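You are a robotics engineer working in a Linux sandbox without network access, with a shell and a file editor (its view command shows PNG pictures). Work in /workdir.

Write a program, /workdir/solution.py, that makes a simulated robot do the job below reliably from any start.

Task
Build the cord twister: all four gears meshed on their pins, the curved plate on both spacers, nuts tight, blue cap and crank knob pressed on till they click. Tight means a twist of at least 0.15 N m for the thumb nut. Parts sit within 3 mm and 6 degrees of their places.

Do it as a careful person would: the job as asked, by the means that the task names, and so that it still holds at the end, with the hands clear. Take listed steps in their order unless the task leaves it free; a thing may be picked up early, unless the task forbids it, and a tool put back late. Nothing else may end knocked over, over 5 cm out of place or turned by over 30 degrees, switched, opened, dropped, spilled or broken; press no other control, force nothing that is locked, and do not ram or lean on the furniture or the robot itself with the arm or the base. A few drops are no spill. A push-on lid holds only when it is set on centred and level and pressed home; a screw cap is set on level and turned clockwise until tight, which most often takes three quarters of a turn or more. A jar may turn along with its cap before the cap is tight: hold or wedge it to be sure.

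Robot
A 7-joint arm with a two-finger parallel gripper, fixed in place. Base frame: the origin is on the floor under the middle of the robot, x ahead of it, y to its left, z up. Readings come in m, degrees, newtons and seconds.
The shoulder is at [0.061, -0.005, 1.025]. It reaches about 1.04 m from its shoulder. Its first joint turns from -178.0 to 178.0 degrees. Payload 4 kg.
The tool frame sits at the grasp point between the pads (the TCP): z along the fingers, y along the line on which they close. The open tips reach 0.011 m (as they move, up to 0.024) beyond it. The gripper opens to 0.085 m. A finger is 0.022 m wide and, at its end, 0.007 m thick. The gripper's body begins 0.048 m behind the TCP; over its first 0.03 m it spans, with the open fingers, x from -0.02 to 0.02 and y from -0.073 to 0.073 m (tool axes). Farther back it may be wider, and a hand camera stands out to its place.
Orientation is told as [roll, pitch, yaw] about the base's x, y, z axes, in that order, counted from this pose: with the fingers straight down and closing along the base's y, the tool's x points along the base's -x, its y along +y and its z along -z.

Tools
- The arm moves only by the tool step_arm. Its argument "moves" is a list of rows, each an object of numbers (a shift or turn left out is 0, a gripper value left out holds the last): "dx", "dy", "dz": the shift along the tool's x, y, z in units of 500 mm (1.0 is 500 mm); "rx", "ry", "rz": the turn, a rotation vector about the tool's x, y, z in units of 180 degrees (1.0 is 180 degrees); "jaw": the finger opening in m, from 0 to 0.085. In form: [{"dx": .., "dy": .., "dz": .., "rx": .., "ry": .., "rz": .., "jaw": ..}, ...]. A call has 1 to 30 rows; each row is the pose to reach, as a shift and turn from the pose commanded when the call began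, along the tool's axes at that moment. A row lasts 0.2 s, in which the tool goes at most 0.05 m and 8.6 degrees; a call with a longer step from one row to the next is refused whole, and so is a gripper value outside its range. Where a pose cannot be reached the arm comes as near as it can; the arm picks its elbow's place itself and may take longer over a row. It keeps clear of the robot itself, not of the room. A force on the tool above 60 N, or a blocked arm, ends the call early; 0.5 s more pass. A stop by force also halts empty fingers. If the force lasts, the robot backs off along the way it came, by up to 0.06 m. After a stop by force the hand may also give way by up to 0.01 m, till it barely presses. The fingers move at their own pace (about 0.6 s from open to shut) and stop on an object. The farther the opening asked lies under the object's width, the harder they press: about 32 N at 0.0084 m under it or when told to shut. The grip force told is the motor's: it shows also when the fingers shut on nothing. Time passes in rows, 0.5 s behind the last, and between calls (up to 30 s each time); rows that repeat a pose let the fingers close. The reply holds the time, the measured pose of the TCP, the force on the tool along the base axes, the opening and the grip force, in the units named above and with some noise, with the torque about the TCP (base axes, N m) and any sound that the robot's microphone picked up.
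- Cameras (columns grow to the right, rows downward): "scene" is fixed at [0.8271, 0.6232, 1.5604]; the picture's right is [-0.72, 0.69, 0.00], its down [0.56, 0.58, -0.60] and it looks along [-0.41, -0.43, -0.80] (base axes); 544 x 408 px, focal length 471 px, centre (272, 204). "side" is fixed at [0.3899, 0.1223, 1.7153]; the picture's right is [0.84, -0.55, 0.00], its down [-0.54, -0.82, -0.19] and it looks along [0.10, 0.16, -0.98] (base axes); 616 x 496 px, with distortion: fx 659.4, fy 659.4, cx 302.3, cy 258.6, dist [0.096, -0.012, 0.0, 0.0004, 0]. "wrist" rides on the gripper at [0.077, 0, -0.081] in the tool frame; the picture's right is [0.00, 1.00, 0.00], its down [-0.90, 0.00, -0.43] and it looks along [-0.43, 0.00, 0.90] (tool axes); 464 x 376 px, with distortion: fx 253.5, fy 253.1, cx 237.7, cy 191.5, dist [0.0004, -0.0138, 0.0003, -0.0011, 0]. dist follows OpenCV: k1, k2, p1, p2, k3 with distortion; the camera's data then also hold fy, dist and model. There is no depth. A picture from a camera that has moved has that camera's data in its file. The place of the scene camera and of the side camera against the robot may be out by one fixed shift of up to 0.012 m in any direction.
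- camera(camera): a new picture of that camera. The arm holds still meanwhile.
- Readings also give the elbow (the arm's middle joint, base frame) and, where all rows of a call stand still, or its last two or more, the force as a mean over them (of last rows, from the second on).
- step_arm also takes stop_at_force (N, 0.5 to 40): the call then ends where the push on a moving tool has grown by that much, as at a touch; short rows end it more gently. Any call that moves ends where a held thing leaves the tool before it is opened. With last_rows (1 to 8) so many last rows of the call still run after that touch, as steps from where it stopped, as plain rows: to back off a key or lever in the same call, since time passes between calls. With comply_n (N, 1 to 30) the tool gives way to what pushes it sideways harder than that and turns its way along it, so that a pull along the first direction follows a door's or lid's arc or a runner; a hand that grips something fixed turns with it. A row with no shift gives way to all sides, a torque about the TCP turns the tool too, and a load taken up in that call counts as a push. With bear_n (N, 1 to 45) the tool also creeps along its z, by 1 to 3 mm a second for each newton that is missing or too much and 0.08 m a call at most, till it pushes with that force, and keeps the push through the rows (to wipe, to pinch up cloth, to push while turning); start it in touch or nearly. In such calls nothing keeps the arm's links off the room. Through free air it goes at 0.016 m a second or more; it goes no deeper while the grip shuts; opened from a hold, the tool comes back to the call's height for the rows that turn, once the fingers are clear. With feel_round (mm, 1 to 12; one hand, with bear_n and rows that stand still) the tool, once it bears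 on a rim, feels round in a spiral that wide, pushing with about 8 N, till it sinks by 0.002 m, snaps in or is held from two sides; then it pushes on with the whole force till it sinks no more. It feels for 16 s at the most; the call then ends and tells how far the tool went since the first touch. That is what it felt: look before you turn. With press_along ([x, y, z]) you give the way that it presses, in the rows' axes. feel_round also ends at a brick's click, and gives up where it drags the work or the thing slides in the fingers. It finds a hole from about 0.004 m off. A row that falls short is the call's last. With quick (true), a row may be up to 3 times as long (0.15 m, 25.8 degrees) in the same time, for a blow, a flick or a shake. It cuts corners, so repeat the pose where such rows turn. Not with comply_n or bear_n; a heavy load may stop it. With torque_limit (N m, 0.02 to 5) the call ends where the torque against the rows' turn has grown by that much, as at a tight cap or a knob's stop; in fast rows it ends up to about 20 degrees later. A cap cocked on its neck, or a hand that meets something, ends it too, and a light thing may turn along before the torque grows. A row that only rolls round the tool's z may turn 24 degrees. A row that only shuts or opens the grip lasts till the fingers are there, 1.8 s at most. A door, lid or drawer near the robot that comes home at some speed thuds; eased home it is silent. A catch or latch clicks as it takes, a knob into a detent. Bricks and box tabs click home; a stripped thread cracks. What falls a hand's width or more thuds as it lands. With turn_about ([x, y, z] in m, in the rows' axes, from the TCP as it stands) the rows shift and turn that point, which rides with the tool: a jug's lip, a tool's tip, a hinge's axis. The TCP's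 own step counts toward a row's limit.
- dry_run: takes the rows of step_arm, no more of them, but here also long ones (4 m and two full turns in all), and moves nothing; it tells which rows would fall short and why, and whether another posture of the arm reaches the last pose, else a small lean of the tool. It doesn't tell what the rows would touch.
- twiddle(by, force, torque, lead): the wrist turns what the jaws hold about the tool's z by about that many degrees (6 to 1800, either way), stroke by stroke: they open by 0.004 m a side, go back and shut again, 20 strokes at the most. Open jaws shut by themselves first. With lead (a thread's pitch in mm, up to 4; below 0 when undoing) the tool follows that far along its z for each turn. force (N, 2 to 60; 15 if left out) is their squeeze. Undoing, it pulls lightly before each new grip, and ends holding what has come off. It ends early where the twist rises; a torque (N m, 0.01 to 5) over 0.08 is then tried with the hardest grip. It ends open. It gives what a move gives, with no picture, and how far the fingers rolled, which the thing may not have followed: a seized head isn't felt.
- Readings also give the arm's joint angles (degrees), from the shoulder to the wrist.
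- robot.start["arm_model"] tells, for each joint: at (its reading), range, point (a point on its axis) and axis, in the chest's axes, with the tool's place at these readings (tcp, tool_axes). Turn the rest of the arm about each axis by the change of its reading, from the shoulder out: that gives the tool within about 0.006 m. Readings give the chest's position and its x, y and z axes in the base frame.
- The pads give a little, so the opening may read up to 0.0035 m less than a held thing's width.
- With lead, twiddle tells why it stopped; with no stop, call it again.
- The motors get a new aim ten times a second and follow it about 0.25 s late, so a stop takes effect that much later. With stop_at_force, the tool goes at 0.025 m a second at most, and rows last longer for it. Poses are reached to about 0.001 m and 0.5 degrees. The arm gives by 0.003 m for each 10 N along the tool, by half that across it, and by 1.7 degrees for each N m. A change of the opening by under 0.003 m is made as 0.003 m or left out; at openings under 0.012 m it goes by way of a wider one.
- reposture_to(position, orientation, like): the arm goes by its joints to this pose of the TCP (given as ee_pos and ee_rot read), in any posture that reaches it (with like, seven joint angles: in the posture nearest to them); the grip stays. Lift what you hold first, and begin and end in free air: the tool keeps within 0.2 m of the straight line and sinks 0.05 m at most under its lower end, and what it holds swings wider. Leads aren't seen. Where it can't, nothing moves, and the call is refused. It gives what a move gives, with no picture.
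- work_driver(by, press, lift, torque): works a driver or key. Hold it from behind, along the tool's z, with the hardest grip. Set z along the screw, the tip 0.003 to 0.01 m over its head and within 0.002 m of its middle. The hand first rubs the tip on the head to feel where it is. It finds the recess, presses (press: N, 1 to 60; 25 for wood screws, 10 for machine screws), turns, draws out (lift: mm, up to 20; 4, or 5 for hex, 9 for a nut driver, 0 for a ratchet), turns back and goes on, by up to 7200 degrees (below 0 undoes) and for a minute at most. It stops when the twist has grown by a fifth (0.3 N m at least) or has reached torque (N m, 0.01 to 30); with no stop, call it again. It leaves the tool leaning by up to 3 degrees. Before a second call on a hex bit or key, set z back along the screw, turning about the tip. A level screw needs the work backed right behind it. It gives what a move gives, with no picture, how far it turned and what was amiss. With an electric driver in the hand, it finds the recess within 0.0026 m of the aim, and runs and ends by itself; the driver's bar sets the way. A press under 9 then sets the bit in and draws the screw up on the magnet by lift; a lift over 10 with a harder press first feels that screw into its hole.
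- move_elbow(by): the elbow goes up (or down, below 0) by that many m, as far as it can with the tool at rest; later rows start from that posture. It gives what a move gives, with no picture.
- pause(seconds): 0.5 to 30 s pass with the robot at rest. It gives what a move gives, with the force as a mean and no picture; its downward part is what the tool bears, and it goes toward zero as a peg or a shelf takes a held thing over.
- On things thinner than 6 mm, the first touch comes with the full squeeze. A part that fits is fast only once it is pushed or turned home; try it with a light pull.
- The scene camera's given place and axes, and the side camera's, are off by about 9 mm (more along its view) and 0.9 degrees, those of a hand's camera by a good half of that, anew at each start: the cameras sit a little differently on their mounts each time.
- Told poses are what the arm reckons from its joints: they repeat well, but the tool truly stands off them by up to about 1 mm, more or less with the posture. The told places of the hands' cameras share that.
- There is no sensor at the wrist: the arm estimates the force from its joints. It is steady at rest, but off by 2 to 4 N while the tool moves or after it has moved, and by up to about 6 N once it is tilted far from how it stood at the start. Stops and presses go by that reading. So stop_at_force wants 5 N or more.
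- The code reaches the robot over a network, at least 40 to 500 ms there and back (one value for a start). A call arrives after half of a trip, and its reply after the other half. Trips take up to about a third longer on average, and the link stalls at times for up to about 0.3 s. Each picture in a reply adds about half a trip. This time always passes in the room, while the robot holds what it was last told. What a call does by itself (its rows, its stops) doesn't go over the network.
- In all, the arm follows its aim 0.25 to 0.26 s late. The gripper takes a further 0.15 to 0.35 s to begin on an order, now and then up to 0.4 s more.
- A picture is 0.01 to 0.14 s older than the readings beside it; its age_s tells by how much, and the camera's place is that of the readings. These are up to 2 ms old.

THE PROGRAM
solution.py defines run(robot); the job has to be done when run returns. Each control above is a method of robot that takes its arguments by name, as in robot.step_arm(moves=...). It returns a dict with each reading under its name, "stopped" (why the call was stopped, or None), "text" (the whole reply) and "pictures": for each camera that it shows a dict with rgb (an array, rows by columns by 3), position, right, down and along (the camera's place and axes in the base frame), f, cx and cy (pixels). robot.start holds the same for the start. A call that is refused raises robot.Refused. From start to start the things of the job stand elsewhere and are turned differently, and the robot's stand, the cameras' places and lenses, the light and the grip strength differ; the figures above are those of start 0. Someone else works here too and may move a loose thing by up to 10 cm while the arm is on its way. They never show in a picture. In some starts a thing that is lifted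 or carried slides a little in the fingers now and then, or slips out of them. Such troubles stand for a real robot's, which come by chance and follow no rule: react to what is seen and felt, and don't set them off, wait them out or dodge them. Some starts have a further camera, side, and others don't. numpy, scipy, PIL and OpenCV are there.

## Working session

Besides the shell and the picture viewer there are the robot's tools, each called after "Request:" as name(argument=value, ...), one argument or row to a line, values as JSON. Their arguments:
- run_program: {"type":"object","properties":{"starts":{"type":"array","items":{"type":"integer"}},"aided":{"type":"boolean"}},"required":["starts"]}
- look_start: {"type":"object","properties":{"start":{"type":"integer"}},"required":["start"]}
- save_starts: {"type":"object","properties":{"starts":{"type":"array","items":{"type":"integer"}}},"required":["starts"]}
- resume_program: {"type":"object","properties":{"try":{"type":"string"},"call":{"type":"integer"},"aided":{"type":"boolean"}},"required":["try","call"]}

Start 0 reads:
t: 0.0
ee_pos: [0.4545, -0.0716, 1.0521]
ee_rot: [0.1, -0.1, -0.2]
force: [0.0, 0.0, 0.0]
ft_torque: [0.0, 0.0, 0.0]
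grip_width: 0.0851
gripper_force: 0.1
joint angles: [11.1, 13.4, 27.9, 91.2, -6.5, 76.8, -162.7]
elbow: [0.16, 0.0131, 1.433]
chest position: [0.0, -0.0002, 1.0249]
chest axes: [[1.0, 0.0004, 0.0], [-0.0004, 1.0, 0.0], [0.0, 0.0, 1.0]]
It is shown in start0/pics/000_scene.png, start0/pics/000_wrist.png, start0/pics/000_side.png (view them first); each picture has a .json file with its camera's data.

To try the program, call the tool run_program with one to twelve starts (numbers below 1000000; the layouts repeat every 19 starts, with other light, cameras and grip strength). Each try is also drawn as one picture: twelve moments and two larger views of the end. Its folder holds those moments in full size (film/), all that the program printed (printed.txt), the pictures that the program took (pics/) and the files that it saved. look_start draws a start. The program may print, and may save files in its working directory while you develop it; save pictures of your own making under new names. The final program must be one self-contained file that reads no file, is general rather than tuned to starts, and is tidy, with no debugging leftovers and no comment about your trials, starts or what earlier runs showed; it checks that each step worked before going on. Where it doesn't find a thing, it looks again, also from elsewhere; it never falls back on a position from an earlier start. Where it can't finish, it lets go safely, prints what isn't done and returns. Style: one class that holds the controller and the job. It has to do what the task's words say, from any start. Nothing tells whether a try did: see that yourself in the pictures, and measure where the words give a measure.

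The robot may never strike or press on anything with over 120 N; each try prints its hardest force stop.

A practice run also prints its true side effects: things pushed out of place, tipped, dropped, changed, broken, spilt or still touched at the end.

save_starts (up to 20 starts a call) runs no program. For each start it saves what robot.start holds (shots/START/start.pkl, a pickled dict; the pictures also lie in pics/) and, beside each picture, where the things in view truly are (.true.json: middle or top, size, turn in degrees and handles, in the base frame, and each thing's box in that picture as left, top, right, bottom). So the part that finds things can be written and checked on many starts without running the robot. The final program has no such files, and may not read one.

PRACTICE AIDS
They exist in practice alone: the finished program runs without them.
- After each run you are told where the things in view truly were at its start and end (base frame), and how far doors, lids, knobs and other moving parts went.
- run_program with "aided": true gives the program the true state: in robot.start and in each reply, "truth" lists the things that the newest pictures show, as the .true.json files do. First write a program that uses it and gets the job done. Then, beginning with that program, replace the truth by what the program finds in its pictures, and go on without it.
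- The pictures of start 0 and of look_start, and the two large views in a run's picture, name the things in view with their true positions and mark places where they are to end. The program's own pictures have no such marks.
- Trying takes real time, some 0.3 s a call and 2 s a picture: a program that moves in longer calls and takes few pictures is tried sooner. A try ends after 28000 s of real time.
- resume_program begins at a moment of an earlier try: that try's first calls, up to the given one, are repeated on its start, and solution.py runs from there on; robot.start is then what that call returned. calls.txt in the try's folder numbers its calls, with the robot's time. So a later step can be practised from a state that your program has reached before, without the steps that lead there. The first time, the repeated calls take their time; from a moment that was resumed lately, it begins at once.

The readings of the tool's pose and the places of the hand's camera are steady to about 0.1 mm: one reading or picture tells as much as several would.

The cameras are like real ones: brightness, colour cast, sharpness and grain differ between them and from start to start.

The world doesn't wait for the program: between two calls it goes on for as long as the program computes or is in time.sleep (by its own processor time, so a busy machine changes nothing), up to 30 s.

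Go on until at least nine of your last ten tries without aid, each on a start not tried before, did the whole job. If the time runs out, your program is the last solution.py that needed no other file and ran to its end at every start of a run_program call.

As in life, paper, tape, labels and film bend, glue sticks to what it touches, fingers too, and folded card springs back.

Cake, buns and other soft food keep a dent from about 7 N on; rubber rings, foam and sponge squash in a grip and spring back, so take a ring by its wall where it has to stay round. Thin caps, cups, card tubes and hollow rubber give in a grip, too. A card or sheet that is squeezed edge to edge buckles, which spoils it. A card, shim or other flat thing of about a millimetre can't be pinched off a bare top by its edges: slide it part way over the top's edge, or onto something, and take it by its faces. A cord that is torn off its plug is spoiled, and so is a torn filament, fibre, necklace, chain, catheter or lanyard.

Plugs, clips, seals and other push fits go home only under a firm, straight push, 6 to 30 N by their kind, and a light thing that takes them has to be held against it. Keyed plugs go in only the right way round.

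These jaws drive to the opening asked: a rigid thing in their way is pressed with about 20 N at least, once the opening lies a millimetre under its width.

```bash
cd /workdir; ls -laR . | head -50; cat start0/pics/*.json; nproc; free -g; python3 -V; python3 -c "import cv2, numpy, scipy; print(cv2.__version__, numpy.__version__, scipy.__version__)"; pip list 2>/dev/null
```

```text
.:
total 16
drwxr-xr-x  4 agent agent 4096 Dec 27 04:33 .
drwxr-xr-x 22 root  root  4096 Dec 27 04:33 ..
drwxr-xr-x  2 agent agent 4096 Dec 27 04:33 pics
drwxr-xr-x  3 agent agent 4096 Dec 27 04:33 start0

./pics:
total 8
drwxr-xr-x 2 agent agent 4096 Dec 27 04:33 .
drwxr-xr-x 4 agent agent 4096 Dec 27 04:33 ..

./start0:
total 12
drwxr-xr-x 3 agent agent 4096 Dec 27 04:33 .
drwxr-xr-x 4 agent agent 4096 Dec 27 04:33 ..
drwxr-xr-x 2 agent agent 4096 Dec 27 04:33 pics

./start0/pics:
total 1164
drwxr-xr-x 2 agent agent   4096 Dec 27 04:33 .
drwxr-xr-x 3 agent agent   4096 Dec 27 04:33 ..
-rw-r--r-- 1 agent agent    196 Jan  1  1970 000_scene.json
-rw-r--r-- 1 agent agent 386156 Jan  1  1970 000_scene.png
-rw-r--r-- 1 agent agent    270 Jan  1  1970 000_side.json
-rw-r--r-- 1 agent agent 480934 Jan  1  1970 000_side.png
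-rw-r--r-- 1 agent agent    272 Jan  1  1970 000_wrist.json
-rw-r--r-- 1 agent agent 295219 Jan  1  1970 000_wrist.png
{"position": [0.8271, 0.6232, 1.5604], "right": [-0.7219, 0.692, 0.0], "down": [0.5557, 0.5797, -0.5959], "along": [-0.4124, -0.4302, -0.803], "f": 470.7, "cx": 272.0, "cy": 204.0, "age_s": 0.043}{"position": [0.3899, 0.1223, 1.7153], "right": [0.838, -0.5457, 0.0], "down": [-0.5361, -0.8232, -0.1871], "along": [0.1021, 0.1567, -0.9823], "f": 659.4, "cx": 302.3, "cy": 258.6, "fy": 659.4, "dist": [0.096, -0.012, 0.0, 0.0004, 0], "model": "radial", "age_s": 0.056}{"position": [0.3789, -0.0709, 1.134], "right": [0.0037, 1.0, 0.0017], "down": [0.9019, -0.004, 0.432], "along": [0.432, -0.0001, -0.9019], "f": 253.5, "cx": 237.7, "cy": 191.5, "fy": 253.1, "dist": [0.0004, -0.0138, 0.0003, -0.0011, 0], "model": "radial", "age_s": 0.023}2
               total        used        free      shared  buff/cache   available
Mem:               3           0           3           0           0           3
Swap:              0           0           0
Python 3.13.15
4.12.0 2.3.5 1.16.1
```

View /workdir/start0/pics/000_scene.png

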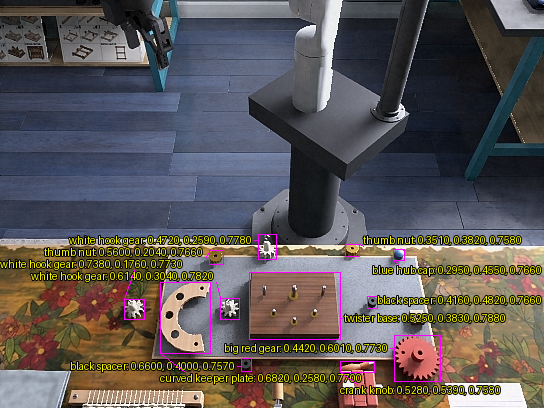

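View /workdir/start0/pics/000_wrist.png

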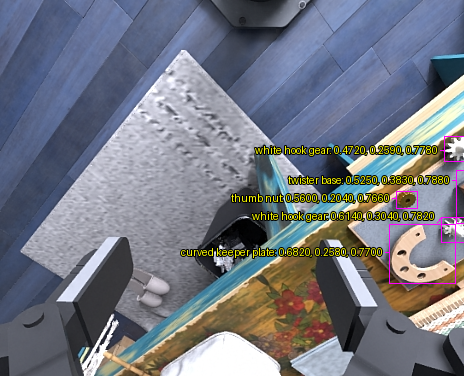

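View /workdir/start0/pics/000_side.png

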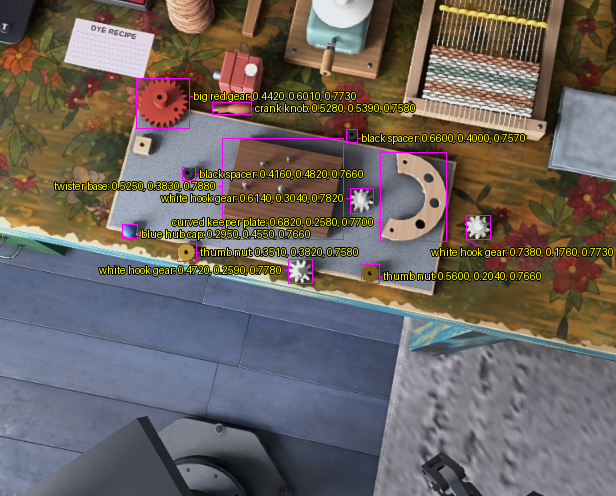

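Request:
save_starts(
  starts=[0,1,2,3,4,5,6,7,8,9,10,11,12,13,14,15,16,17,18],
)

```text
shots/0: start.pkl, pics/000_scene.true.json, pics/000_wrist.true.json, pics/000_side.true.json
shots/1: start.pkl, pics/000_scene.true.json, pics/000_wrist.true.json, pics/000_side.true.json
shots/2: start.pkl, pics/000_scene.true.json, pics/000_wrist.true.json, pics/000_side.true.json
shots/3: start.pkl, pics/000_scene.true.json, pics/000_wrist.true.json, pics/000_side.true.json
shots/4: start.pkl, pics/000_scene.true.json, pics/000_wrist.true.json, pics/000_side.true.json
shots/5: start.pkl, pics/000_scene.true.json, pics/000_wrist.true.json, pics/000_side.true.json
shots/6: start.pkl, pics/000_scene.true.json, pics/000_wrist.true.json, pics/000_side.true.json
shots/7: start.pkl, pics/000_scene.true.json, pics/000_wrist.true.json, pics/000_side.true.json
shots/8: start.pkl, pics/000_scene.true.json, pics/000_wrist.true.json, pics/000_side.true.json
shots/9: start.pkl, pics/000_scene.true.json, pics/000_wrist.true.json, pics/000_side.true.json
shots/10: start.pkl, pics/000_scene.true.json, pics/000_wrist.true.json, pics/000_side.true.json
shots/11: start.pkl, pics/000_scene.true.json, pics/000_wrist.true.json, pics/000_side.true.json
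shots/12: start.pkl, pics/000_scene.true.json, pics/000_wrist.true.json, pics/000_side.true.json
shots/13: start.pkl, pics/000_scene.true.json, pics/000_wrist.true.json, pics/000_side.true.json
shots/14: start.pkl, pics/000_scene.true.json, pics/000_wrist.true.json, pics/000_side.true.json
shots/15: start.pkl, pics/000_scene.true.json, pics/000_wrist.true.json, pics/000_side.true.json
shots/16: start.pkl, pics/000_scene.true.json, pics/000_wrist.true.json, pics/000_side.true.json
shots/17: start.pkl, pics/000_scene.true.json, pics/000_wrist.true.json, pics/000_side.true.json
shots/18: start.pkl, pics/000_scene.true.json, pics/000_wrist.true.json, pics/000_side.true.json
```

Request:
look_start(
  start=1,
)

```text
t: 0.0
ee_pos: [0.17, 0.4091, 1.0753]
ee_rot: [0.0, 0.0, 0.0]
force: [0.0, 0.0, 0.0]
ft_torque: [0.0, 0.0, 0.0]
grip_width: 0.0852
gripper_force: 0.0
joint angles: [74.9, 15.5, 0.2, 82.9, -0.1, 81.7, 105.3]
elbow: [0.0943, 0.1071, 1.4299]
chest position: [-0.0001, -0.0, 1.0247]
chest axes: [[1.0, 0.0, 0.0], [0.0, 1.0, 0.0], [0.0, 0.0, 1.0]]
pictures: runs/002_start1/pics/000_scene.png, runs/002_start1/pics/000_wrist.png, runs/002_start1/pics/000_side.png
```

```bash
cd /workdir; ls -R shots/0 runs | head -40; cat shots/0/pics/000_side.true.json; python3 -c "
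import pickle
d=pickle.load(open('shots/0/start.pkl','rb'))
for k,v in d.items():
    if k=='pictures':
        for c,p in v.items(): print(c,{a:(b if a!='rgb' else b.shape) for a,b in p.items()})
    else: print(k,v)
"
```

```text
runs:
002_start1

runs/002_start1:
pics

runs/002_start1/pics:
000_scene.json
000_scene.png
000_side.json
000_side.png
000_wrist.json
000_wrist.png

shots/0:
pics
start.pkl

shots/0/pics:
000_scene.json
000_scene.png
000_scene.true.json
000_side.json
000_side.png
000_side.true.json
000_wrist.json
000_wrist.png
000_wrist.true.json
{"time_s": 0.0, "things": [{"name": "twister base", "centre": [0.525, 0.383, 0.788], "size": [0.16, 0.124, 0.059], "yaw": -45.0, "tilt": 0, "foot_top_z": [0.759, 0.818], "box": [222, 138, 343, 239]}, {"name": "big red gear", "centre": [0.442, 0.601, 0.773], "size": [0.077, 0.077, 0.028], "yaw": -62.0, "tilt": 0, "foot_top_z": [0.759, 0.787], "box": [136, 78, 189, 128]}, {"name": "white hook gear", "centre": [0.614, 0.304, 0.782], "size": [0.035, 0.034, 0.046], "yaw": 165.0, "tilt": 0, "foot_top_z": [0.759, 0.805], "box": [350, 188, 373, 213]}, {"name": "white hook gear", "centre": [0.738, 0.176, 0.773], "size": [0.035, 0.034, 0.046], "yaw": -89.0, "tilt": 0, "foot_top_z": [0.75, 0.796], "box": [466, 215, 490, 239]}, {"name": "white hook gear", "centre": [0.472, 0.259, 0.778], "size": [0.035, 0.034, 0.046], "yaw": -40.0, "tilt": 27, "foot_top_z": [0.749, 0.807], "box": [288, 259, 312, 283]}, {"name": "black spacer", "centre": [0.66, 0.4, 0.757], "size": [0.017, 0.017, 0.014], "yaw": -173.0, "tilt": 0, "foot_top_z": [0.75, 0.764], "box": [346, 129, 357, 142]}, {"name": "black spacer", "centre": [0.416, 0.482, 0.766], "size": [0.017, 0.017, 0.014], "yaw": 80.0, "tilt": 0, "foot_top_z": [0.759, 0.773], "box": [182, 167,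 195, 180]}, {"name": "curved keeper plate", "centre": [0.682, 0.258, 0.77], "size": [0.136, 0.086, 0.006], "yaw": -135.0, "tilt": 0, "foot_top_z": [0.767, 0.773], "box": [380, 152, 446, 241]}, {"name": "thumb nut", "centre": [0.351, 0.382, 0.758], "size": [0.027, 0.027, 0.014], "yaw": -17.0, "tilt": 13, "foot_top_z": [0.748, 0.769], "box": [177, 243, 196, 261]}, {"name": "thumb nut", "centre": [0.56, 0.204, 0.766], "size": [0.027, 0.027, 0.014], "yaw": -58.0, "tilt": 0, "foot_top_z": [0.759, 0.773], "box": [361, 264, 379, 283]}, {"name": "blue hub cap", "centre": [0.295, 0.455, 0.766], "size": [0.019, 0.019, 0.015], "yaw": -131.0, "tilt": 0, "foot_top_z": [0.759, 0.774], "box": [122, 224, 137, 238]}, {"name": "crank knob", "centre": [0.528, 0.539, 0.758], "size": [0.017, 0.017, 0.06], "yaw": 61.0, "tilt": 90, "foot_top_z": [0.747, 0.77], "box": [212, 102, 251, 114]}]}stopped None
text t: 0.0
ee_pos: [0.4545, -0.0716, 1.0521]
ee_rot: [0.1, -0.1, -0.2]
force: [0.0, 0.0, 0.0]
ft_torque: [0.0, 0.0, 0.0]
grip_width: 0.0851
gripper_force: 0.1
joint angles: [11.1, 13.4, 27.9, 91.2, -6.5, 76.8, -162.7]
elbow: [0.16, 0.0131, 1.433]
chest position: [0.0, -0.0002, 1.0249]
chest axes: [[1.0, 0.0004, 0.0], [-0.0004, 1.0, 0.0], [0.0, 0.0, 1.0]]
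t 0.0
ee_pos [0.4545, -0.0716, 1.0521]
ee_rot [0.1, -0.1, -0.2]
force [0.0, 0.0, 0.0]
ft_torque [0.0, 0.0, 0.0]
grip_width 0.0851
gripper_force 0.1
joint angles [11.1, 13.4, 27.9, 91.2, -6.5, 76.8, -162.7]
elbow [0.16, 0.0131, 1.433]
chest position [0.0, -0.0002, 1.0249]
chest axes [[1.0, 0.0004, 0.0], [-0.0004, 1.0, 0.0], [0.0, 0.0, 1.0]]
scene {'position': array([0.8271, 0.6232, 1.5604]), 'right': array([-0.7219,  0.692 ,  0.    ]), 'down': array([ 0.5557,  0.5797, -0.5959]), 'along': array([-0.4124, -0.4302, -0.803 ]), 'f': 470.7, 'cx': 272.0, 'cy': 204.0, 'age_s': 0.043, 'rgb': (408, 544, 3)}
wrist {'position': array([ 0.3789, -0.0709,  1.134 ]), 'right': array([0.0037, 1.    , 0.0017]), 'down': array([ 0.9019, -0.004 ,  0.432 ]), 'along': array([ 4.320e-01, -1.000e-04, -9.019e-01]), 'f': 253.5, 'cx': 237.7, 'cy': 191.5, 'fy': 253.1, 'dist': array([ 0.0004, -0.0138,  0.0003, -0.0011,  0.    ]), 'model': 'radial', 'age_s': 0.023, 'rgb': (376, 464, 3)}
side {'position': array([0.3899, 0.1223, 1.7153]), 'right': array([ 0.838 , -0.5457,  0.    ]), 'down': array([-0.5361, -0.8232, -0.1871]), 'along': array([ 0.1021,  0.1567, -0.9823]), 'f': 659.4, 'cx': 302.3, 'cy': 258.6, 'fy': 659.4, 'dist': array([ 0.096 , -0.012 ,  0.    ,  0.0004,  0.    ]), 'model': 'radial', 'age_s': 0.056, 'rgb': (496, 616, 3)}
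arm_model {'at': [11.13, 13.43, 27.85, 91.23, -6.54, 76.85, -162.68], 'range': [[-175.0, 175.0], [-126.0, 126.0], [-175.0, 175.0], [2.0, 145.0], [-175.0, 175.0], [-117.0, 117.0], [-175.0, 175.0]], 'point': [[0.06, 0.0, -0.1284], [0.061, -0.0053, 0.0], [0.1102, -0.0021, 0.2046], [0.1599, 0.0134, 0.4086], [0.3553, -0.0416, 0.3607], [0.4537, -0.0725, 0.3368], [0.4541, -0.072, 0.1693]], 'axis': [[0.0, 0.0, 1.0], [-0.1931, 0.9812, 0.0], [-0.2279, -0.0448, -0.9727], [0.2752, 0.9552, -0.1085], [-0.9289, 0.2933, 0.2262], [0.3016, 0.9534, 0.0025], [-0.0021, -0.002, 1.0]], 'slides': [False, False, False, False, False, False, False], 'tcp': [0.4544, -0.0717, 0.0273], 'tool_axes': [[-1.0, 0.0041, -0.0021], [0.0041, 1.0, 0.002], [0.0021, 0.002, -1.0]]}
```

View /workdir/runs/002_start1/pics/000_side.png

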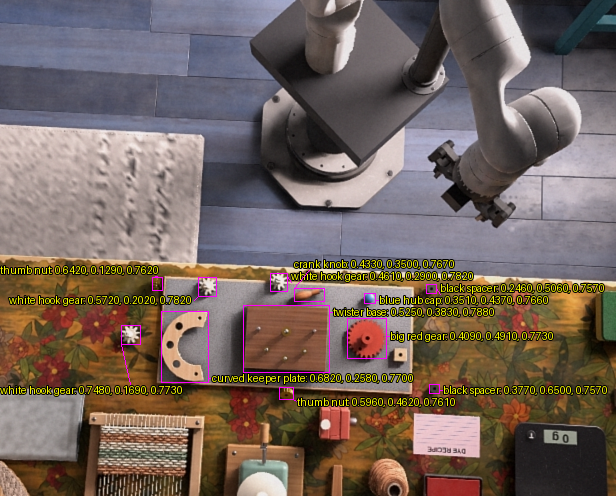

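View /workdir/runs/002_start1/pics/000_scene.png

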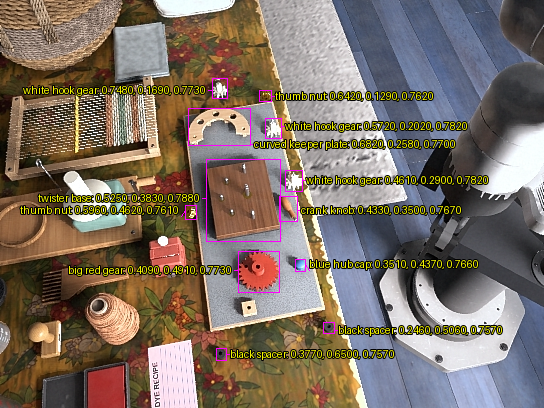

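```bash
cd /workdir; cat > tr.py <<'E'
import json,glob,pickle
for s in range(19):
    d=pickle.load(open(f'shots/{s}/start.pkl','rb'))
    print('==',s,d['ee_pos'],d['ee_rot'],d['joint angles'],list(d['pictures']), d['chest position'])
    seen={}
    for c in ['scene','side','wrist']:
        try: t=json.load(open(f'shots/{s}/pics/000_{c}.true.json'))
        except: continue
        for th in t['things']:
            seen.setdefault((th['name'],tuple(th['centre'])),[th,[]])[1].append(c[:2])
    for (n,c),(th,cs) in sorted(seen.items()):
        print('  ',n,c,'yaw',th['yaw'],'tilt',th['tilt'],th['foot_top_z'],cs, {k:v for k,v in th.items() if k not in('name','centre','size','yaw','tilt','foot_top_z','box')} or '')
E
python3 tr.py
```

```text
== 0 [0.4545, -0.0716, 1.0521] [0.1, -0.1, -0.2] [11.1, 13.4, 27.9, 91.2, -6.5, 76.8, -162.7] ['scene', 'wrist', 'side'] [0.0, -0.0002, 1.0249]
   big red gear (0.442, 0.601, 0.773) yaw -62.0 tilt 0 [0.759, 0.787] ['sc', 'si', 'wr'] 
   black spacer (0.416, 0.482, 0.766) yaw 80.0 tilt 0 [0.759, 0.773] ['sc', 'si', 'wr'] 
   black spacer (0.66, 0.4, 0.757) yaw -173.0 tilt 0 [0.75, 0.764] ['sc', 'si', 'wr'] 
   blue hub cap (0.295, 0.455, 0.766) yaw -131.0 tilt 0 [0.759, 0.774] ['sc', 'si', 'wr'] 
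   crank knob (0.528, 0.539, 0.758) yaw 61.0 tilt 90 [0.747, 0.77] ['sc', 'si', 'wr'] 
   curved keeper plate (0.682, 0.258, 0.77) yaw -135.0 tilt 0 [0.767, 0.773] ['sc', 'si', 'wr'] 
   thumb nut (0.351, 0.382, 0.758) yaw -17.0 tilt 13 [0.748, 0.769] ['sc', 'si', 'wr'] 
   thumb nut (0.56, 0.204, 0.766) yaw -58.0 tilt 0 [0.759, 0.773] ['sc', 'si', 'wr'] 
   twister base (0.525, 0.383, 0.788) yaw -45.0 tilt 0 [0.759, 0.818] ['sc', 'si', 'wr'] 
   white hook gear (0.472, 0.259, 0.778) yaw -40.0 tilt 27 [0.749, 0.807] ['sc', 'si', 'wr'] 
   white hook gear (0.614, 0.304, 0.782) yaw 165.0 tilt 0 [0.759, 0.805] ['sc', 'si', 'wr'] 
   white hook gear (0.738, 0.176, 0.773) yaw -89.0 tilt 0 [0.75, 0.796] ['sc', 'si', 'wr'] 
== 1 [0.17, 0.4091, 1.0753] [0.0, 0.0, 0.0] [74.9, 15.5, 0.2, 82.9, -0.1, 81.7, 105.3] ['scene', 'wrist', 'side'] [-0.0001, -0.0, 1.0247]
   big red gear (0.409, 0.491, 0.773) yaw 16.0 tilt 0 [0.759, 0.787] ['sc', 'si', 'wr'] 
   black spacer (0.246, 0.506, 0.757) yaw 12.0 tilt 0 [0.75, 0.764] ['sc', 'si', 'wr'] 
   black spacer (0.377, 0.65, 0.757) yaw -154.0 tilt 0 [0.75, 0.764] ['sc', 'si', 'wr'] 
   blue hub cap (0.351, 0.437, 0.766) yaw 71.0 tilt 0 [0.759, 0.774] ['sc', 'si', 'wr'] 
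   crank knob (0.433, 0.35, 0.767) yaw 63.0 tilt 90 [0.757, 0.777] ['sc', 'si', 'wr'] 
   curved keeper plate (0.682, 0.258, 0.77) yaw -135.0 tilt 0 [0.767, 0.773] ['sc', 'si', 'wr'] 
   thumb nut (0.596, 0.462, 0.761) yaw -30.0 tilt 49 [0.743, 0.779] ['sc', 'si', 'wr'] 
   thumb nut (0.642, 0.129, 0.762) yaw 46.0 tilt 90 [0.745, 0.78] ['sc', 'si', 'wr'] 
   twister base (0.525, 0.383, 0.788) yaw -45.0 tilt 0 [0.759, 0.818] ['sc', 'si', 'wr'] 
   white hook gear (0.461, 0.29, 0.782) yaw -55.0 tilt 0 [0.759, 0.805] ['sc', 'si', 'wr'] 
   white hook gear (0.572, 0.202, 0.782) yaw -33.0 tilt 0 [0.759, 0.805] ['sc', 'si', 'wr'] 
   white hook gear (0.748, 0.169, 0.773) yaw -139.0 tilt 0 [0.75, 0.796] ['sc', 'si', 'wr'] 
== 2 [0.4668, 0.029, 1.1042] [0.0, -0.1, 0.0] [-42.6, 32.6, -82.7, 79.4, 32.4, 95.0, 144.4] ['scene', 'wrist', 'side'] [-0.0001, 0.0001, 1.0248]
   big red gear (0.272, 0.564, 0.764) yaw 40.0 tilt 0 [0.75, 0.778] ['sc', 'si', 'wr'] 
   black spacer (0.34, 0.628, 0.757) yaw -172.0 tilt 0 [0.75, 0.764] ['sc', 'si', 'wr'] 
   black spacer (0.382, 0.659, 0.757) yaw 25.0 tilt 0 [0.75, 0.764] ['sc', 'si', 'wr'] 
   blue hub cap (0.421, 0.537, 0.766) yaw 159.0 tilt 0 [0.759, 0.774] ['sc', 'si', 'wr'] 
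   crank knob (0.547, 0.493, 0.765) yaw 47.0 tilt 77 [0.749, 0.782] ['sc', 'si', 'wr'] 
   curved keeper plate (0.682, 0.258, 0.77) yaw -135.0 tilt 0 [0.767, 0.773] ['sc', 'si', 'wr'] 
   thumb nut (0.655, 0.148, 0.761) yaw -8.0 tilt 49 [0.743, 0.779] ['sc', 'si', 'wr'] 
   thumb nut (0.755, 0.19, 0.757) yaw 75.0 tilt 0 [0.75, 0.764] ['sc', 'si', 'wr'] 
   twister base (0.525, 0.383, 0.788) yaw -45.0 tilt 0 [0.759, 0.818] ['sc', 'si', 'wr'] 
   white hook gear (0.332, 0.419, 0.782) yaw -134.0 tilt 0 [0.759, 0.805] ['sc', 'si', 'wr'] 
   white hook gear (0.61, 0.458, 0.778) yaw 162.0 tilt 23 [0.747, 0.808] ['sc', 'si', 'wr'] 
   white hook gear (0.675, 0.363, 0.782) yaw 138.0 tilt 0 [0.759, 0.805] ['sc', 'si', 'wr'] 
== 3 [0.4494, -0.097, 1.0472] [0.0, 0.0, 0.0] [9.8, 14.0, 30.9, 91.9, -7.3, 76.2, -157.8] ['scene', 'wrist', 'side'] [0.0, 0.0002, 1.0248]
   big red gear (0.482, 0.562, 0.77) yaw -162.0 tilt 10 [0.749, 0.792] ['sc', 'si', 'wr'] 
   black spacer (0.438, 0.464, 0.766) yaw -49.0 tilt 0 [0.759, 0.773] ['sc', 'si', 'wr'] 
   black spacer (0.712, 0.323, 0.766) yaw 162.0 tilt 0 [0.759, 0.773] ['sc', 'si', 'wr'] 
   blue hub cap (0.617, 0.411, 0.766) yaw -166.0 tilt 0 [0.759, 0.774] ['sc', 'si', 'wr'] 
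   crank knob (0.372, 0.488, 0.758) yaw -67.0 tilt 90 [0.748, 0.768] ['sc', 'si', 'wr'] 
   curved keeper plate (0.76, 0.179, 0.77) yaw -134.0 tilt 0 [0.767, 0.773] ['sc', 'si', 'wr'] 
   thumb nut (0.667, 0.093, 0.766) yaw -30.0 tilt 0 [0.759, 0.773] ['sc', 'si', 'wr'] 
   thumb nut (0.671, 0.362, 0.766) yaw -120.0 tilt 0 [0.759, 0.773] ['sc', 'si', 'wr'] 
   twister base (0.601, 0.303, 0.788) yaw -44.0 tilt 0 [0.759, 0.818] ['sc', 'si', 'wr'] 
   white hook gear (0.504, 0.245, 0.782) yaw -73.0 tilt 0 [0.759, 0.805] ['sc', 'si', 'wr'] 
   white hook gear (0.593, 0.172, 0.782) yaw 98.0 tilt 0 [0.759, 0.805] ['sc', 'si', 'wr'] 
   white hook gear (0.684, 0.21, 0.782) yaw -44.0 tilt 0 [0.759, 0.805] ['sc', 'si', 'wr'] 
== 4 [0.3064, 0.3267, 1.0987] [0.0, 0.0, 0.1] [51.8, 13.2, -1.2, 81.6, 0.3, 85.2, 127.0] ['scene', 'wrist', 'side'] [-0.0001, -0.0002, 1.0247]
   big red gear (0.292, 0.588, 0.764) yaw -43.0 tilt 0 [0.75, 0.778] ['sc', 'si', 'wr'] 
   black spacer (0.432, 0.353, 0.766) yaw 96.0 tilt 0 [0.759, 0.773] ['sc', 'si', 'wr'] 
   black spacer (0.447, 0.598, 0.766) yaw 51.0 tilt 0 [0.759, 0.773] ['sc', 'si', 'wr'] 
   blue hub cap (0.36, 0.483, 0.766) yaw 172.0 tilt 0 [0.759, 0.774] ['sc', 'si', 'wr'] 
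   crank knob (0.37, 0.654, 0.759) yaw 29.0 tilt 90 [0.75, 0.767] ['sc', 'si', 'wr'] 
   curved keeper plate (0.682, 0.258, 0.77) yaw -135.0 tilt 0 [0.767, 0.773] ['sc', 'si', 'wr'] 
   grey felt board (0.52, 0.379, 0.76) yaw -45.0 tilt 0 [0.75, 0.77] ['sc', 'si', 'wr'] 
   thumb nut (0.559, 0.253, 0.766) yaw -52.0 tilt 0 [0.759, 0.773] ['sc', 'si', 'wr'] 
   thumb nut (0.625, 0.163, 0.766) yaw -45.0 tilt 0 [0.759, 0.773] ['sc', 'si', 'wr'] 
   twister base (0.525, 0.383, 0.788) yaw -45.0 tilt 0 [0.759, 0.818] ['sc', 'si', 'wr'] 
   white hook gear (0.551, 0.174, 0.777) yaw 163.0 tilt 19 [0.748, 0.807] ['sc', 'si', 'wr'] 
   white hook gear (0.667, 0.374, 0.782) yaw -129.0 tilt 0 [0.759, 0.805] ['sc', 'si', 'wr'] 
   white hook gear (0.698, 0.123, 0.773) yaw -21.0 tilt 0 [0.75, 0.796] ['sc', 'si', 'wr'] 
== 5 [0.4504, 0.0949, 1.0413] [0.0, 0.0, -0.1] [-29.9, 25.1, -64.2, 90.4, 22.9, 78.9, 143.4] ['scene', 'wrist', 'side'] [0.0001, 0.0, 1.0248]
   big red gear (0.214, 0.729, 0.773) yaw -110.0 tilt 0 [0.759, 0.787] ['sc', 'si', 'wr'] 
   black spacer (0.095, 0.612, 0.766) yaw -81.0 tilt 0 [0.759, 0.773] ['sc', 'si', 'wr'] 
   black spacer (0.156, 0.627, 0.766) yaw 133.0 tilt 0 [0.759, 0.773] ['sc', 'si', 'wr'] 
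   blue hub cap (0.162, 0.493, 0.759) yaw 117.0 tilt 90 [0.746, 0.772] ['sc', 'si', 'wr'] 
   crank knob (0.067, 0.653, 0.762) yaw 18.0 tilt 98 [0.749, 0.775] ['sc', 'si', 'wr'] 
   curved keeper plate (0.47, 0.4, 0.77) yaw -135.0 tilt 0 [0.767, 0.773] ['sc', 'si', 'wr'] 
   thumb nut (0.412, 0.264, 0.761) yaw 26.0 tilt 52 [0.743, 0.779] ['sc', 'si', 'wr'] 
   thumb nut (0.598, 0.395, 0.757) yaw -122.0 tilt 0 [0.75, 0.764] ['sc', 'si', 'wr'] 
   twister base (0.312, 0.525, 0.788) yaw -45.0 tilt 0 [0.759, 0.818] ['sc', 'si', 'wr'] 
   white hook gear (0.279, 0.424, 0.782) yaw -141.0 tilt 0 [0.759, 0.805] ['sc', 'si', 'wr'] 
   white hook gear (0.382, 0.613, 0.778) yaw -58.0 tilt 26 [0.748, 0.808] ['sc', 'si', 'wr'] 
   white hook gear (0.421, 0.554, 0.782) yaw -157.0 tilt 0 [0.759, 0.805] ['sc', 'si', 'wr'] 
== 6 [0.2843, 0.3291, 1.041] [0.0, 0.0, 0.1] [54.7, 13.1, -1.0, 92.4, 0.2, 74.5, 124.3] ['scene', 'wrist', 'side'] [0.0, 0.0001, 1.025]
   big red gear (0.477, 0.47, 0.773) yaw 135.0 tilt 0 [0.759, 0.787] ['sc', 'si', 'wr'] 
   black spacer (0.343, 0.427, 0.766) yaw -1.0 tilt 0 [0.759, 0.773] ['sc', 'si', 'wr'] 
   black spacer (0.416, 0.424, 0.766) yaw 64.0 tilt 0 [0.759, 0.773] ['sc', 'si', 'wr'] 
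   blue hub cap (0.6, 0.466, 0.759) yaw -42.0 tilt 90 [0.746, 0.772] ['sc', 'si', 'wr'] Traceback (most recent call last):
  File "/workdir/tr.py", line 12, in <module>
    print('  ',n,c,'yaw',th['yaw'],'tilt',th['tilt'],th['foot_top_z'],cs, {k:v for k,v in th.items() if k not in('name','centre','size','yaw','tilt','foot_top_z','box')} or '')
                         ~~^^^^^^^
KeyError: 'yaw'
```

```bash
cd /workdir; cat > tr.py <<'E'
import json,glob,pickle,sys
for s in map(int,sys.argv[1:]):
    d=pickle.load(open(f'shots/{s}/start.pkl','rb'))
    print('==',s,d['ee_pos'],list(d['pictures']))
    seen={}
    for c in ['scene','side','wrist']:
        try: t=json.load(open(f'shots/{s}/pics/000_{c}.true.json'))
        except: continue
        for th in t['things']:
            seen.setdefault((th['name'],tuple(th.get('centre',[]))),[th,[]])[1].append(c[:2])
    for (n,c),(th,cs) in sorted(seen.items()):
        print(' ',n[:11],*c,'y',th.get('yaw'),'t',th.get('tilt'), {k:v for k,v in th.items() if k not in('name','centre','size','yaw','tilt','foot_top_z','box')} or '', th.get('size') if 'yaw' not in th or 'felt' in n else '')
E
python3 tr.py 6 7 8 9 10 11 12 13 14 15 16 17 18
```

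```text
== 6 [0.2843, 0.3291, 1.041] ['scene', 'wrist', 'side']
  big red gea 0.477 0.47 0.773 y 135.0 t 0  
  black space 0.343 0.427 0.766 y -1.0 t 0  
  black space 0.416 0.424 0.766 y 64.0 t 0  
  blue hub ca 0.6 0.466 0.759 y -42.0 t 90  
  counter key 0.614 0.518 0.807 y None t None {'handles': [[0.614, 0.518, 0.811]], 'moves': 'slides', 'axis': [0.0, 0.0, -1.0], 'now': -0.0, 'shut_open': [0.0, 0.005]} None
  crank knob 0.355 0.563 0.758 y -152.0 t 90  
  curved keep 0.718 0.223 0.77 y -135.0 t 0  
  grey felt b 0.555 0.343 0.76 y -45.0 t 0  [0.5, 0.21, 0.02]
  thumb nut 0.401 0.366 0.766 y 123.0 t 0  
  thumb nut 0.696 0.073 0.757 y -160.0 t 0  
  twister bas 0.56 0.348 0.788 y -45.0 t 0  
  white hook  0.54 0.231 0.782 y 61.0 t 0  
  white hook  0.766 0.141 0.773 y 175.0 t 0  
  white hook  0.834 0.193 0.773 y 51.0 t 0  
== 7 [0.2759, 0.3457, 1.0661] ['scene', 'wrist', 'side']
  big red gea 0.408 0.457 0.773 y 63.0 t 0  
  black space 0.387 0.363 0.766 y 65.0 t 0  
  black space 0.616 0.444 0.757 y -24.0 t 0  
  blue hub ca 0.407 0.606 0.757 y 98.0 t 0  
  crank knob 0.281 0.463 0.759 y 178.0 t 90  
  curved keep 0.718 0.223 0.77 y -135.0 t 0  
  grey felt b 0.555 0.343 0.76 y -45.0 t 0  [0.5, 0.21, 0.02]
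  thumb nut 0.641 0.387 0.766 y 57.0 t 0  
  thumb nut 0.689 0.07 0.757 y 89.0 t 0  
  twister bas 0.505 0.321 0.787 y -134.0 t 1  
  white hook  0.589 0.203 0.782 y -4.0 t 0  
  white hook  0.689 0.301 0.782 y -45.0 t 0  
  white hook  0.748 0.112 0.773 y 88.0 t 0  
== 8 [0.2054, 0.3787, 1.0507] ['scene', 'wrist', 'side']
  big red gea 0.247 0.607 0.764 y 92.0 t 0  
  black space 0.389 0.395 0.766 y 159.0 t 0  
  black space 0.601 0.466 0.757 y 20.0 t 0  
  blue hub ca 0.443 0.331 0.766 y -59.0 t 0  
  crank knob 0.458 0.607 0.758 y 61.0 t 90  
  curved keep 0.647 0.293 0.77 y -135.0 t 0  
  grey felt b 0.484 0.414 0.76 y -45.0 t 0  [0.5, 0.21, 0.02]
  thumb nut 0.334 0.419 0.766 y 18.0 t 0  
  thumb nut 0.611 0.175 0.761 y -94.0 t 44  
  twister bas 0.489 0.419 0.788 y -45.0 t 0  
  white hook  0.368 0.505 0.782 y 149.0 t 0  
  white hook  0.547 0.236 0.782 y 35.0 t 0  
  white hook  0.763 0.257 0.773 y 61.0 t 0  
== 9 [0.1622, 0.4352, 1.0346] ['scene', 'wrist', 'side']
  big red gea 0.308 0.605 0.764 y -146.0 t 0  
  black space 0.252 0.444 0.766 y -175.0 t 0  
  black space 0.426 0.57 0.757 y -68.0 t 0  
  blue hub ca 0.26 0.398 0.757 y 132.0 t 0  
  crank knob 0.385 0.271 0.758 y -122.0 t 90  
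  curved keep 0.647 0.223 0.77 y -135.0 t 0  
  grey felt b 0.484 0.343 0.76 y -45.0 t 0  [0.5, 0.21, 0.02]
  index card 0.385 0.697 0.75 y -45.0 t 0  
  sponge -0.014 0.75 0.766 y None t None {'corners': [[0.039, 0.76, 0.779], [-0.004, 0.802, 0.753], [-0.067, 0.739, 0.753], [-0.025, 0.697, 0.753]], 'top_z': 0.782} None
  thumb nut 0.43 0.274 0.766 y 174.0 t 0  
  thumb nut 0.623 0.056 0.757 y 134.0 t 0  
  twister bas 0.489 0.348 0.788 y -45.0 t 0  
  white hook  0.532 0.157 0.782 y 157.0 t 0  
  white hook  0.543 0.454 0.778 y 54.0 t 22  
  white hook  0.678 0.109 0.773 y -65.0 t 0  
== 10 [0.4393, -0.1355, 1.0603] ['scene', 'wrist', 'side']
  big red gea 0.379 0.6 0.764 y 50.0 t 0  
  black space 0.402 0.388 0.766 y 40.0 t 0  
  black space 0.502 0.275 0.766 y -164.0 t 0  
  blue hub ca 0.405 0.448 0.766 y 100.0 t 0  
  crank knob 0.537 0.248 0.767 y -18.0 t 90  
  curved keep 0.724 0.224 0.77 y -134.0 t 0  
  thumb nut 0.638 0.258 0.766 y 140.0 t 0  
  thumb nut 0.772 0.142 0.757 y -128.0 t 0  
  twister bas 0.563 0.346 0.788 y -44.0 t 0  
  white hook  0.445 0.283 0.778 y 119.0 t 23  
  white hook  0.515 0.523 0.782 y 53.0 t 0  
  white hook  0.696 0.376 0.778 y -120.0 t 23  
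== 11 [0.452, 0.086, 1.1065] ['scene', 'wrist', 'side']
  big red gea 0.328 0.464 0.764 y -61.0 t 0  
  black space 0.493 0.401 0.766 y 56.0 t 0  
  black space 0.517 0.508 0.766 y -143.0 t 0  
  blue hub ca 0.441 0.347 0.766 y -127.0 t 0  
  crank knob 0.423 0.445 0.767 y 35.0 t 90  
  curved keep 0.753 0.188 0.77 y -135.0 t 0  
  grey felt b 0.59 0.308 0.76 y -45.0 t 0  [0.5, 0.21, 0.02]
  thumb nut 0.516 0.218 0.758 y 102.0 t 14  
  thumb nut 0.786 0.081 0.757 y -79.0 t 0  
  twister bas 0.603 0.34 0.788 y -134.0 t 0  
  white hook  0.626 0.166 0.782 y -112.0 t 0  
  white hook  0.694 0.104 0.782 y 46.0 t 0  
  white hook  0.725 0.265 0.782 y -45.0 t 0  
== 12 [0.2927, 0.3546, 1.0985] ['scene', 'wrist', 'side']
  big red gea 0.446 0.433 0.773 y 135.0 t 0  
  black space 0.564 0.095 0.757 y 117.0 t 0  
  black space 0.57 0.192 0.766 y -169.0 t 0  
  blue hub ca 0.288 0.492 0.757 y -53.0 t 0  
  counter key 0.578 0.482 0.807 y None t None {'handles': [[0.578, 0.482, 0.811]], 'moves': 'slides', 'axis': [0.0, 0.0, -1.0], 'now': -0.0, 'shut_open': [0.0, 0.005]} None
  crank knob 0.342 0.366 0.767 y 129.0 t 90  
  curved keep 0.687 0.186 0.77 y -135.0 t 0  
  grey felt b 0.524 0.305 0.76 y -45.0 t 0  [0.5, 0.21, 0.02]
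  number whee 0.56 0.495 0.777 y None t None {'moves': 'turns', 'axis': [-0.71, 0.71, 0.0], 'pivot': [0.563, 0.492, 0.777], 'now': -0.0, 'shut_open': [0.0, 360.0]} None
  row counter 0.566 0.495 0.775 y -45.0 t 0  
  thumb nut 0.477 0.182 0.757 y 171.0 t 0  
  thumb nut 0.598 0.062 0.757 y -140.0 t 0  
  twister bas 0.529 0.31 0.788 y -45.0 t 0  
  white hook  0.396 0.343 0.782 y -25.0 t 0  
  white hook  0.676 0.301 0.782 y -122.0 t 0  
  white hook  0.744 0.104 0.773 y 51.0 t 0  
== 13 [0.2015, 0.4132, 1.027] ['scene', 'wrist', 'side']
  big red gea 0.499 0.569 0.77 y 116.0 t 10  
  black space 0.408 0.322 0.758 y 138.0 t 90  
  black space 0.599 0.288 0.766 y 35.0 t 0  
  blue hub ca 0.36 0.401 0.766 y 180.0 t 0  
  crank knob 0.336 0.524 0.759 y -179.0 t 90  
  curved keep 0.718 0.223 0.77 y -135.0 t 0  
  thumb nut 0.483 0.25 0.758 y 14.0 t 13  
  thumb nut 0.783 0.134 0.757 y -64.0 t 0  
  twister bas 0.544 0.359 0.788 y -136.0 t 0  
  white hook  0.573 0.21 0.782 y -124.0 t 0  
  white hook  0.646 0.132 0.782 y 59.0 t 0  
  white hook  0.689 0.301 0.782 y -45.0 t 0  
== 14 [0.4443, -0.1185, 1.0825] ['scene', 'wrist', 'side']
  big red gea 0.464 0.433 0.773 y -100.0 t 0  
  black space 0.3 0.432 0.757 y 80.0 t 0  
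  black space 0.49 0.29 0.766 y -145.0 t 0  
  blue hub ca 0.517 0.538 0.766 y 158.0 t 0  
  crank knob 0.339 0.477 0.758 y 71.0 t 90  
  curved keep 0.748 0.201 0.77 y -136.0 t 0  
  thumb nut 0.662 0.137 0.766 y 85.0 t 0  
  thumb nut 0.673 0.247 0.766 y -2.0 t 0  
  twister bas 0.592 0.328 0.788 y -46.0 t 0  
  white hook  0.664 0.415 0.778 y -4.0 t 25  
  white hook  0.732 0.057 0.773 y 19.0 t 0  
  white hook  0.84 0.134 0.773 y 91.0 t 0  
== 15 [0.4843, 0.2466, 1.0708] ['scene', 'wrist', 'side']
  big red gea 0.477 0.541 0.773 y 135.0 t 0  
  black space 0.287 0.511 0.758 y 43.0 t 90  
  black space 0.427 0.487 0.766 y 120.0 t 0  
  blue hub ca 0.442 0.619 0.766 y -80.0 t 0  
  crank knob 0.254 0.54 0.758 y -125.0 t 90  
  curved keep 0.718 0.294 0.77 y -135.0 t 0  
  grey felt b 0.555 0.414 0.76 y -45.0 t 0  [0.5, 0.21, 0.02]
  thumb nut 0.611 0.194 0.759 y 6.0 t 13  
  thumb nut 0.828 0.279 0.757 y 178.0 t 0  
  twister bas 0.569 0.429 0.788 y -162.0 t 0  
  white hook  0.689 0.372 0.782 y -45.0 t 0  
  white hook  0.717 0.162 0.773 y 125.0 t 0  
  white hook  0.79 0.241 0.773 y -141.0 t 0  
  winder cran 0.711 0.528 0.837 y None t None {'handles': [[0.703, 0.519, 0.846]], 'moves': 'turns', 'axis': [0.71, 0.71, 0.0], 'pivot': [0.745, 0.562, 0.808], 'now': 0.0, 'shut_open': [0.0, 360.0]} None
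== 16 [0.4605, 0.0199, 1.0871] ['scene', 'wrist', 'side']
  big red gea 0.193 0.555 0.764 y -100.0 t 0  
  black space 0.425 0.571 0.766 y 113.0 t 0  
  black space 0.575 0.458 0.766 y 3.0 t 0  
  blue hub ca 0.535 0.497 0.766 y -124.0 t 0  
  crank knob 0.482 0.576 0.762 y 9.0 t 99  
  curved keep 0.647 0.294 0.77 y -135.0 t 0  
  thumb nut 0.59 0.198 0.766 y -45.0 t 0  
  thumb nut 0.735 0.246 0.757 y 75.0 t 0  
  twister bas 0.489 0.419 0.788 y -45.0 t 0  
  white hook  0.313 0.465 0.782 y 18.0 t 0  
  white hook  0.44 0.285 0.777 y 132.0 t 20  
  white hook  0.62 0.121 0.773 y -79.0 t 0  
== 17 [0.4905, -0.0467, 1.0658] ['scene', 'wrist', 'side']
  big red gea 0.615 0.285 0.773 y 90.0 t 0  
  black space 0.495 0.338 0.766 y -170.0 t 0  
  black space 0.555 0.429 0.757 y -109.0 t 0  
  blue hub ca 0.684 0.38 0.766 y 17.0 t 0  
  crank knob 0.582 0.388 0.767 y 98.0 t 90  
  curved keep 0.613 -0.06 0.77 y -180.0 t 0  
  grey felt b 0.581 0.14 0.76 y -90.0 t 0  [0.5, 0.21, 0.02]
  thumb nut 0.491 0.264 0.766 y -122.0 t 0  
  thumb nut 0.696 -0.157 0.757 y -44.0 t 0  
  twister bas 0.582 0.166 0.788 y -177.0 t 0  
  white hook  0.461 0.026 0.777 y 54.0 t 22  
  white hook  0.571 0.056 0.782 y -30.0 t 0  
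  white hook  0.659 0.052 0.782 y 138.0 t 0  
  winder cran 0.776 0.12 0.837 y None t None {'handles': [[0.764, 0.12, 0.846]], 'moves': 'turns', 'axis': [1.0, 0.0, 0.0], 'pivot': [0.824, 0.12, 0.808], 'now': 0.0, 'shut_open': [0.0, 360.0]} None
== 18 [0.4494, 0.0966, 1.0346] ['scene', 'wrist', 'side']
  big red gea 0.451 0.485 0.773 y -41.0 t 0  
  black space 0.267 0.452 0.757 y -15.0 t 0  
  black space 0.351 0.373 0.766 y -43.0 t 0  
  blue hub ca 0.298 0.548 0.757 y -33.0 t 0  
  crank knob 0.43 0.659 0.759 y -99.0 t 90  
  curved keep 0.688 0.19 0.77 y -134.0 t 0  
  grey felt b 0.523 0.308 0.76 y -44.0 t 0  [0.5, 0.21, 0.02]
  thumb nut 0.424 0.283 0.766 y -75.0 t 0  
  thumb nut 0.617 0.381 0.762 y -45.0 t 90  
  twister bas 0.528 0.313 0.788 y -44.0 t 0  
  white hook  0.46 0.233 0.782 y 67.0 t 0  
  white hook  0.52 0.146 0.778 y 154.0 t 28  
  white hook  0.657 0.346 0.778 y 142.0 t 22  
  winder cran 0.676 0.422 0.837 y None t None {'handles': [[0.667, 0.413, 0.846]], 'moves': 'turns', 'axis': [0.71, 0.71, 0.0], 'pivot': [0.71, 0.456, 0.808], 'now': 0.0, 'shut_open': [0.0, 360.0]} None
```

```bash
cd /workdir; mkdir -p v; cat > mont.py <<'E'
import pickle,cv2,numpy as np,json
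ims=[]
for s in range(19):
    d=pickle.load(open(f'shots/{s}/start.pkl','rb'))
    p=d['pictures']['side']
    t=json.load(open(f'shots/{s}/pics/000_side.true.json'))
    b=[x for x in t['things'] if x['name']=='twister base'][0]
    c=np.array(b['centre']); 
    a=np.radians(-45 if s!=17 else -90)
    ex=np.array([np.cos(a),np.sin(a),0]); ey=np.array([-np.sin(a),np.cos(a),0])
    u,v=np.meshgrid(np.arange(-380,380)*.001,np.arange(190,-190,-1)*.001)
    P=c+u[...,None]*ex+v[...,None]*ey; P[...,2]=0.765
    q=P-p['position']; x=q@p['right']/(q@p['along']); y=q@p['down']/(q@p['along'])
    k=p.get('dist',np.zeros(5)); r2=x*x+y*y; g=1+k[0]*r2+k[1]*r2*r2
    im=cv2.remap(p['rgb'],(x*g*p['f']+p['cx']).astype('f4'),(y*g*p['f']+p['cy']).astype('f4'),cv2.INTER_CUBIC)
    cv2.putText(im,str(s),(5,25),0,1,(255,255,0),2)
    ims.append(im[...,::-1])
    print(s,{c:(p['rgb'].shape[:2],p['f'],np.round(p['position'],2).tolist()) for c,p in d['pictures'].items() if c!='wrist'},d['pictures']['wrist']['f'],d['pictures']['wrist']['rgb'].shape)
ims.append(ims[0]*0)
for k in range(3):
    sub=ims[k*8:k*8+8]
    cv2.imwrite(f'v/m{k}.png',np.vstack([np.hstack(sub[i:i+2]) for i in range(0,len(sub),2)]))
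E
python3 mont.py
```

```text
0 {'scene': ((408, 544), 470.7, [0.83, 0.62, 1.56]), 'side': ((496, 616), 659.4, [0.39, 0.12, 1.72])} 253.5 (376, 464, 3)
1 {'scene': ((408, 544), 470.8, [0.2, 0.72, 1.6]), 'side': ((496, 616), 675.4, [0.52, 0.42, 2.1])} 253.5 (376, 464, 3)
2 {'scene': ((408, 544), 463.0, [0.43, 1.0, 1.42]), 'side': ((496, 616), 618.4, [0.36, 0.26, 1.77])} 253.5 (376, 464, 3)
3 {'scene': ((408, 544), 468.7, [1.19, 0.19, 1.35]), 'side': ((496, 616), 618.4, [0.74, 0.37, 1.71])} 253.5 (376, 464, 3)
4 {'scene': ((408, 544), 560.5, [0.83, 0.69, 1.56]), 'side': ((496, 616), 675.4, [0.75, 0.37, 2.08])} 253.5 (376, 464, 3)
5 {'scene': ((408, 544), 419.2, [-0.1, 0.94, 1.43]), 'side': ((496, 616), 519.5, [0.24, 0.46, 1.75])} 253.5 (376, 464, 3)
6 {'scene': ((408, 544), 502.4, [0.52, 0.9, 1.49]), 'side': ((496, 616), 613.2, [0.53, 0.03, 1.74])} 253.5 (376, 464, 3)
7 {'scene': ((408, 544), 468.6, [1.14, 0.18, 1.44]), 'side': ((496, 616), 561.7, [0.51, 0.17, 1.76])} 253.5 (376, 464, 3)
8 {'scene': ((408, 544), 560.5, [0.78, -0.16, 1.51]), 'side': ((496, 616), 647.0, [0.43, 0.29, 1.79])} 253.5 (376, 464, 3)
9 {'scene': ((408, 544), 439.2, [0.23, 0.92, 1.42]), 'side': ((496, 616), 589.4, [0.51, 0.38, 1.75])} 253.5 (376, 464, 3)
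10 {'scene': ((408, 544), 539.0, [-0.26, 0.45, 1.36]), 'side': ((496, 616), 657.7, [0.32, 0.25, 1.77])} 253.5 (376, 464, 3)
11 {'scene': ((408, 544), 523.2, [0.47, 0.84, 1.49]), 'side': ((496, 616), 675.4, [0.64, -0.01, 1.7])} 253.5 (376, 464, 3)
12 {'scene': ((408, 544), 479.2, [0.87, 0.4, 1.59]), 'side': ((496, 616), 675.4, [0.35, 0.09, 1.72])} 253.5 (376, 464, 3)
13 {'scene': ((408, 544), 462.5, [1.0, -0.21, 1.34]), 'side': ((496, 616), 593.5, [0.5, 0.13, 1.73])} 253.5 (376, 464, 3)
14 {'scene': ((408, 544), 462.1, [-0.11, 0.45, 1.46]), 'side': ((496, 616), 617.4, [0.65, 0.0, 1.73])} 253.5 (376, 464, 3)
15 {'scene': ((408, 544), 487.9, [1.05, 0.53, 1.54]), 'side': ((496, 616), 675.4, [0.5, 0.51, 1.78])} 253.5 (376, 464, 3)
16 {'scene': ((408, 544), 554.2, [0.82, 0.63, 1.61]), 'side': ((496, 616), 616.3, [0.24, 0.22, 1.75])} 253.5 (376, 464, 3)
17 {'scene': ((408, 544), 560.5, [0.96, 0.81, 1.76]), 'side': ((496, 616), 645.3, [0.25, 0.21, 1.7])} 253.5 (376, 464, 3)
18 {'scene': ((408, 544), 560.5, [-0.21, 0.45, 1.44]), 'side': ((496, 616), 669.2, [0.25, 0.25, 1.75])} 253.5 (376, 464, 3)
```

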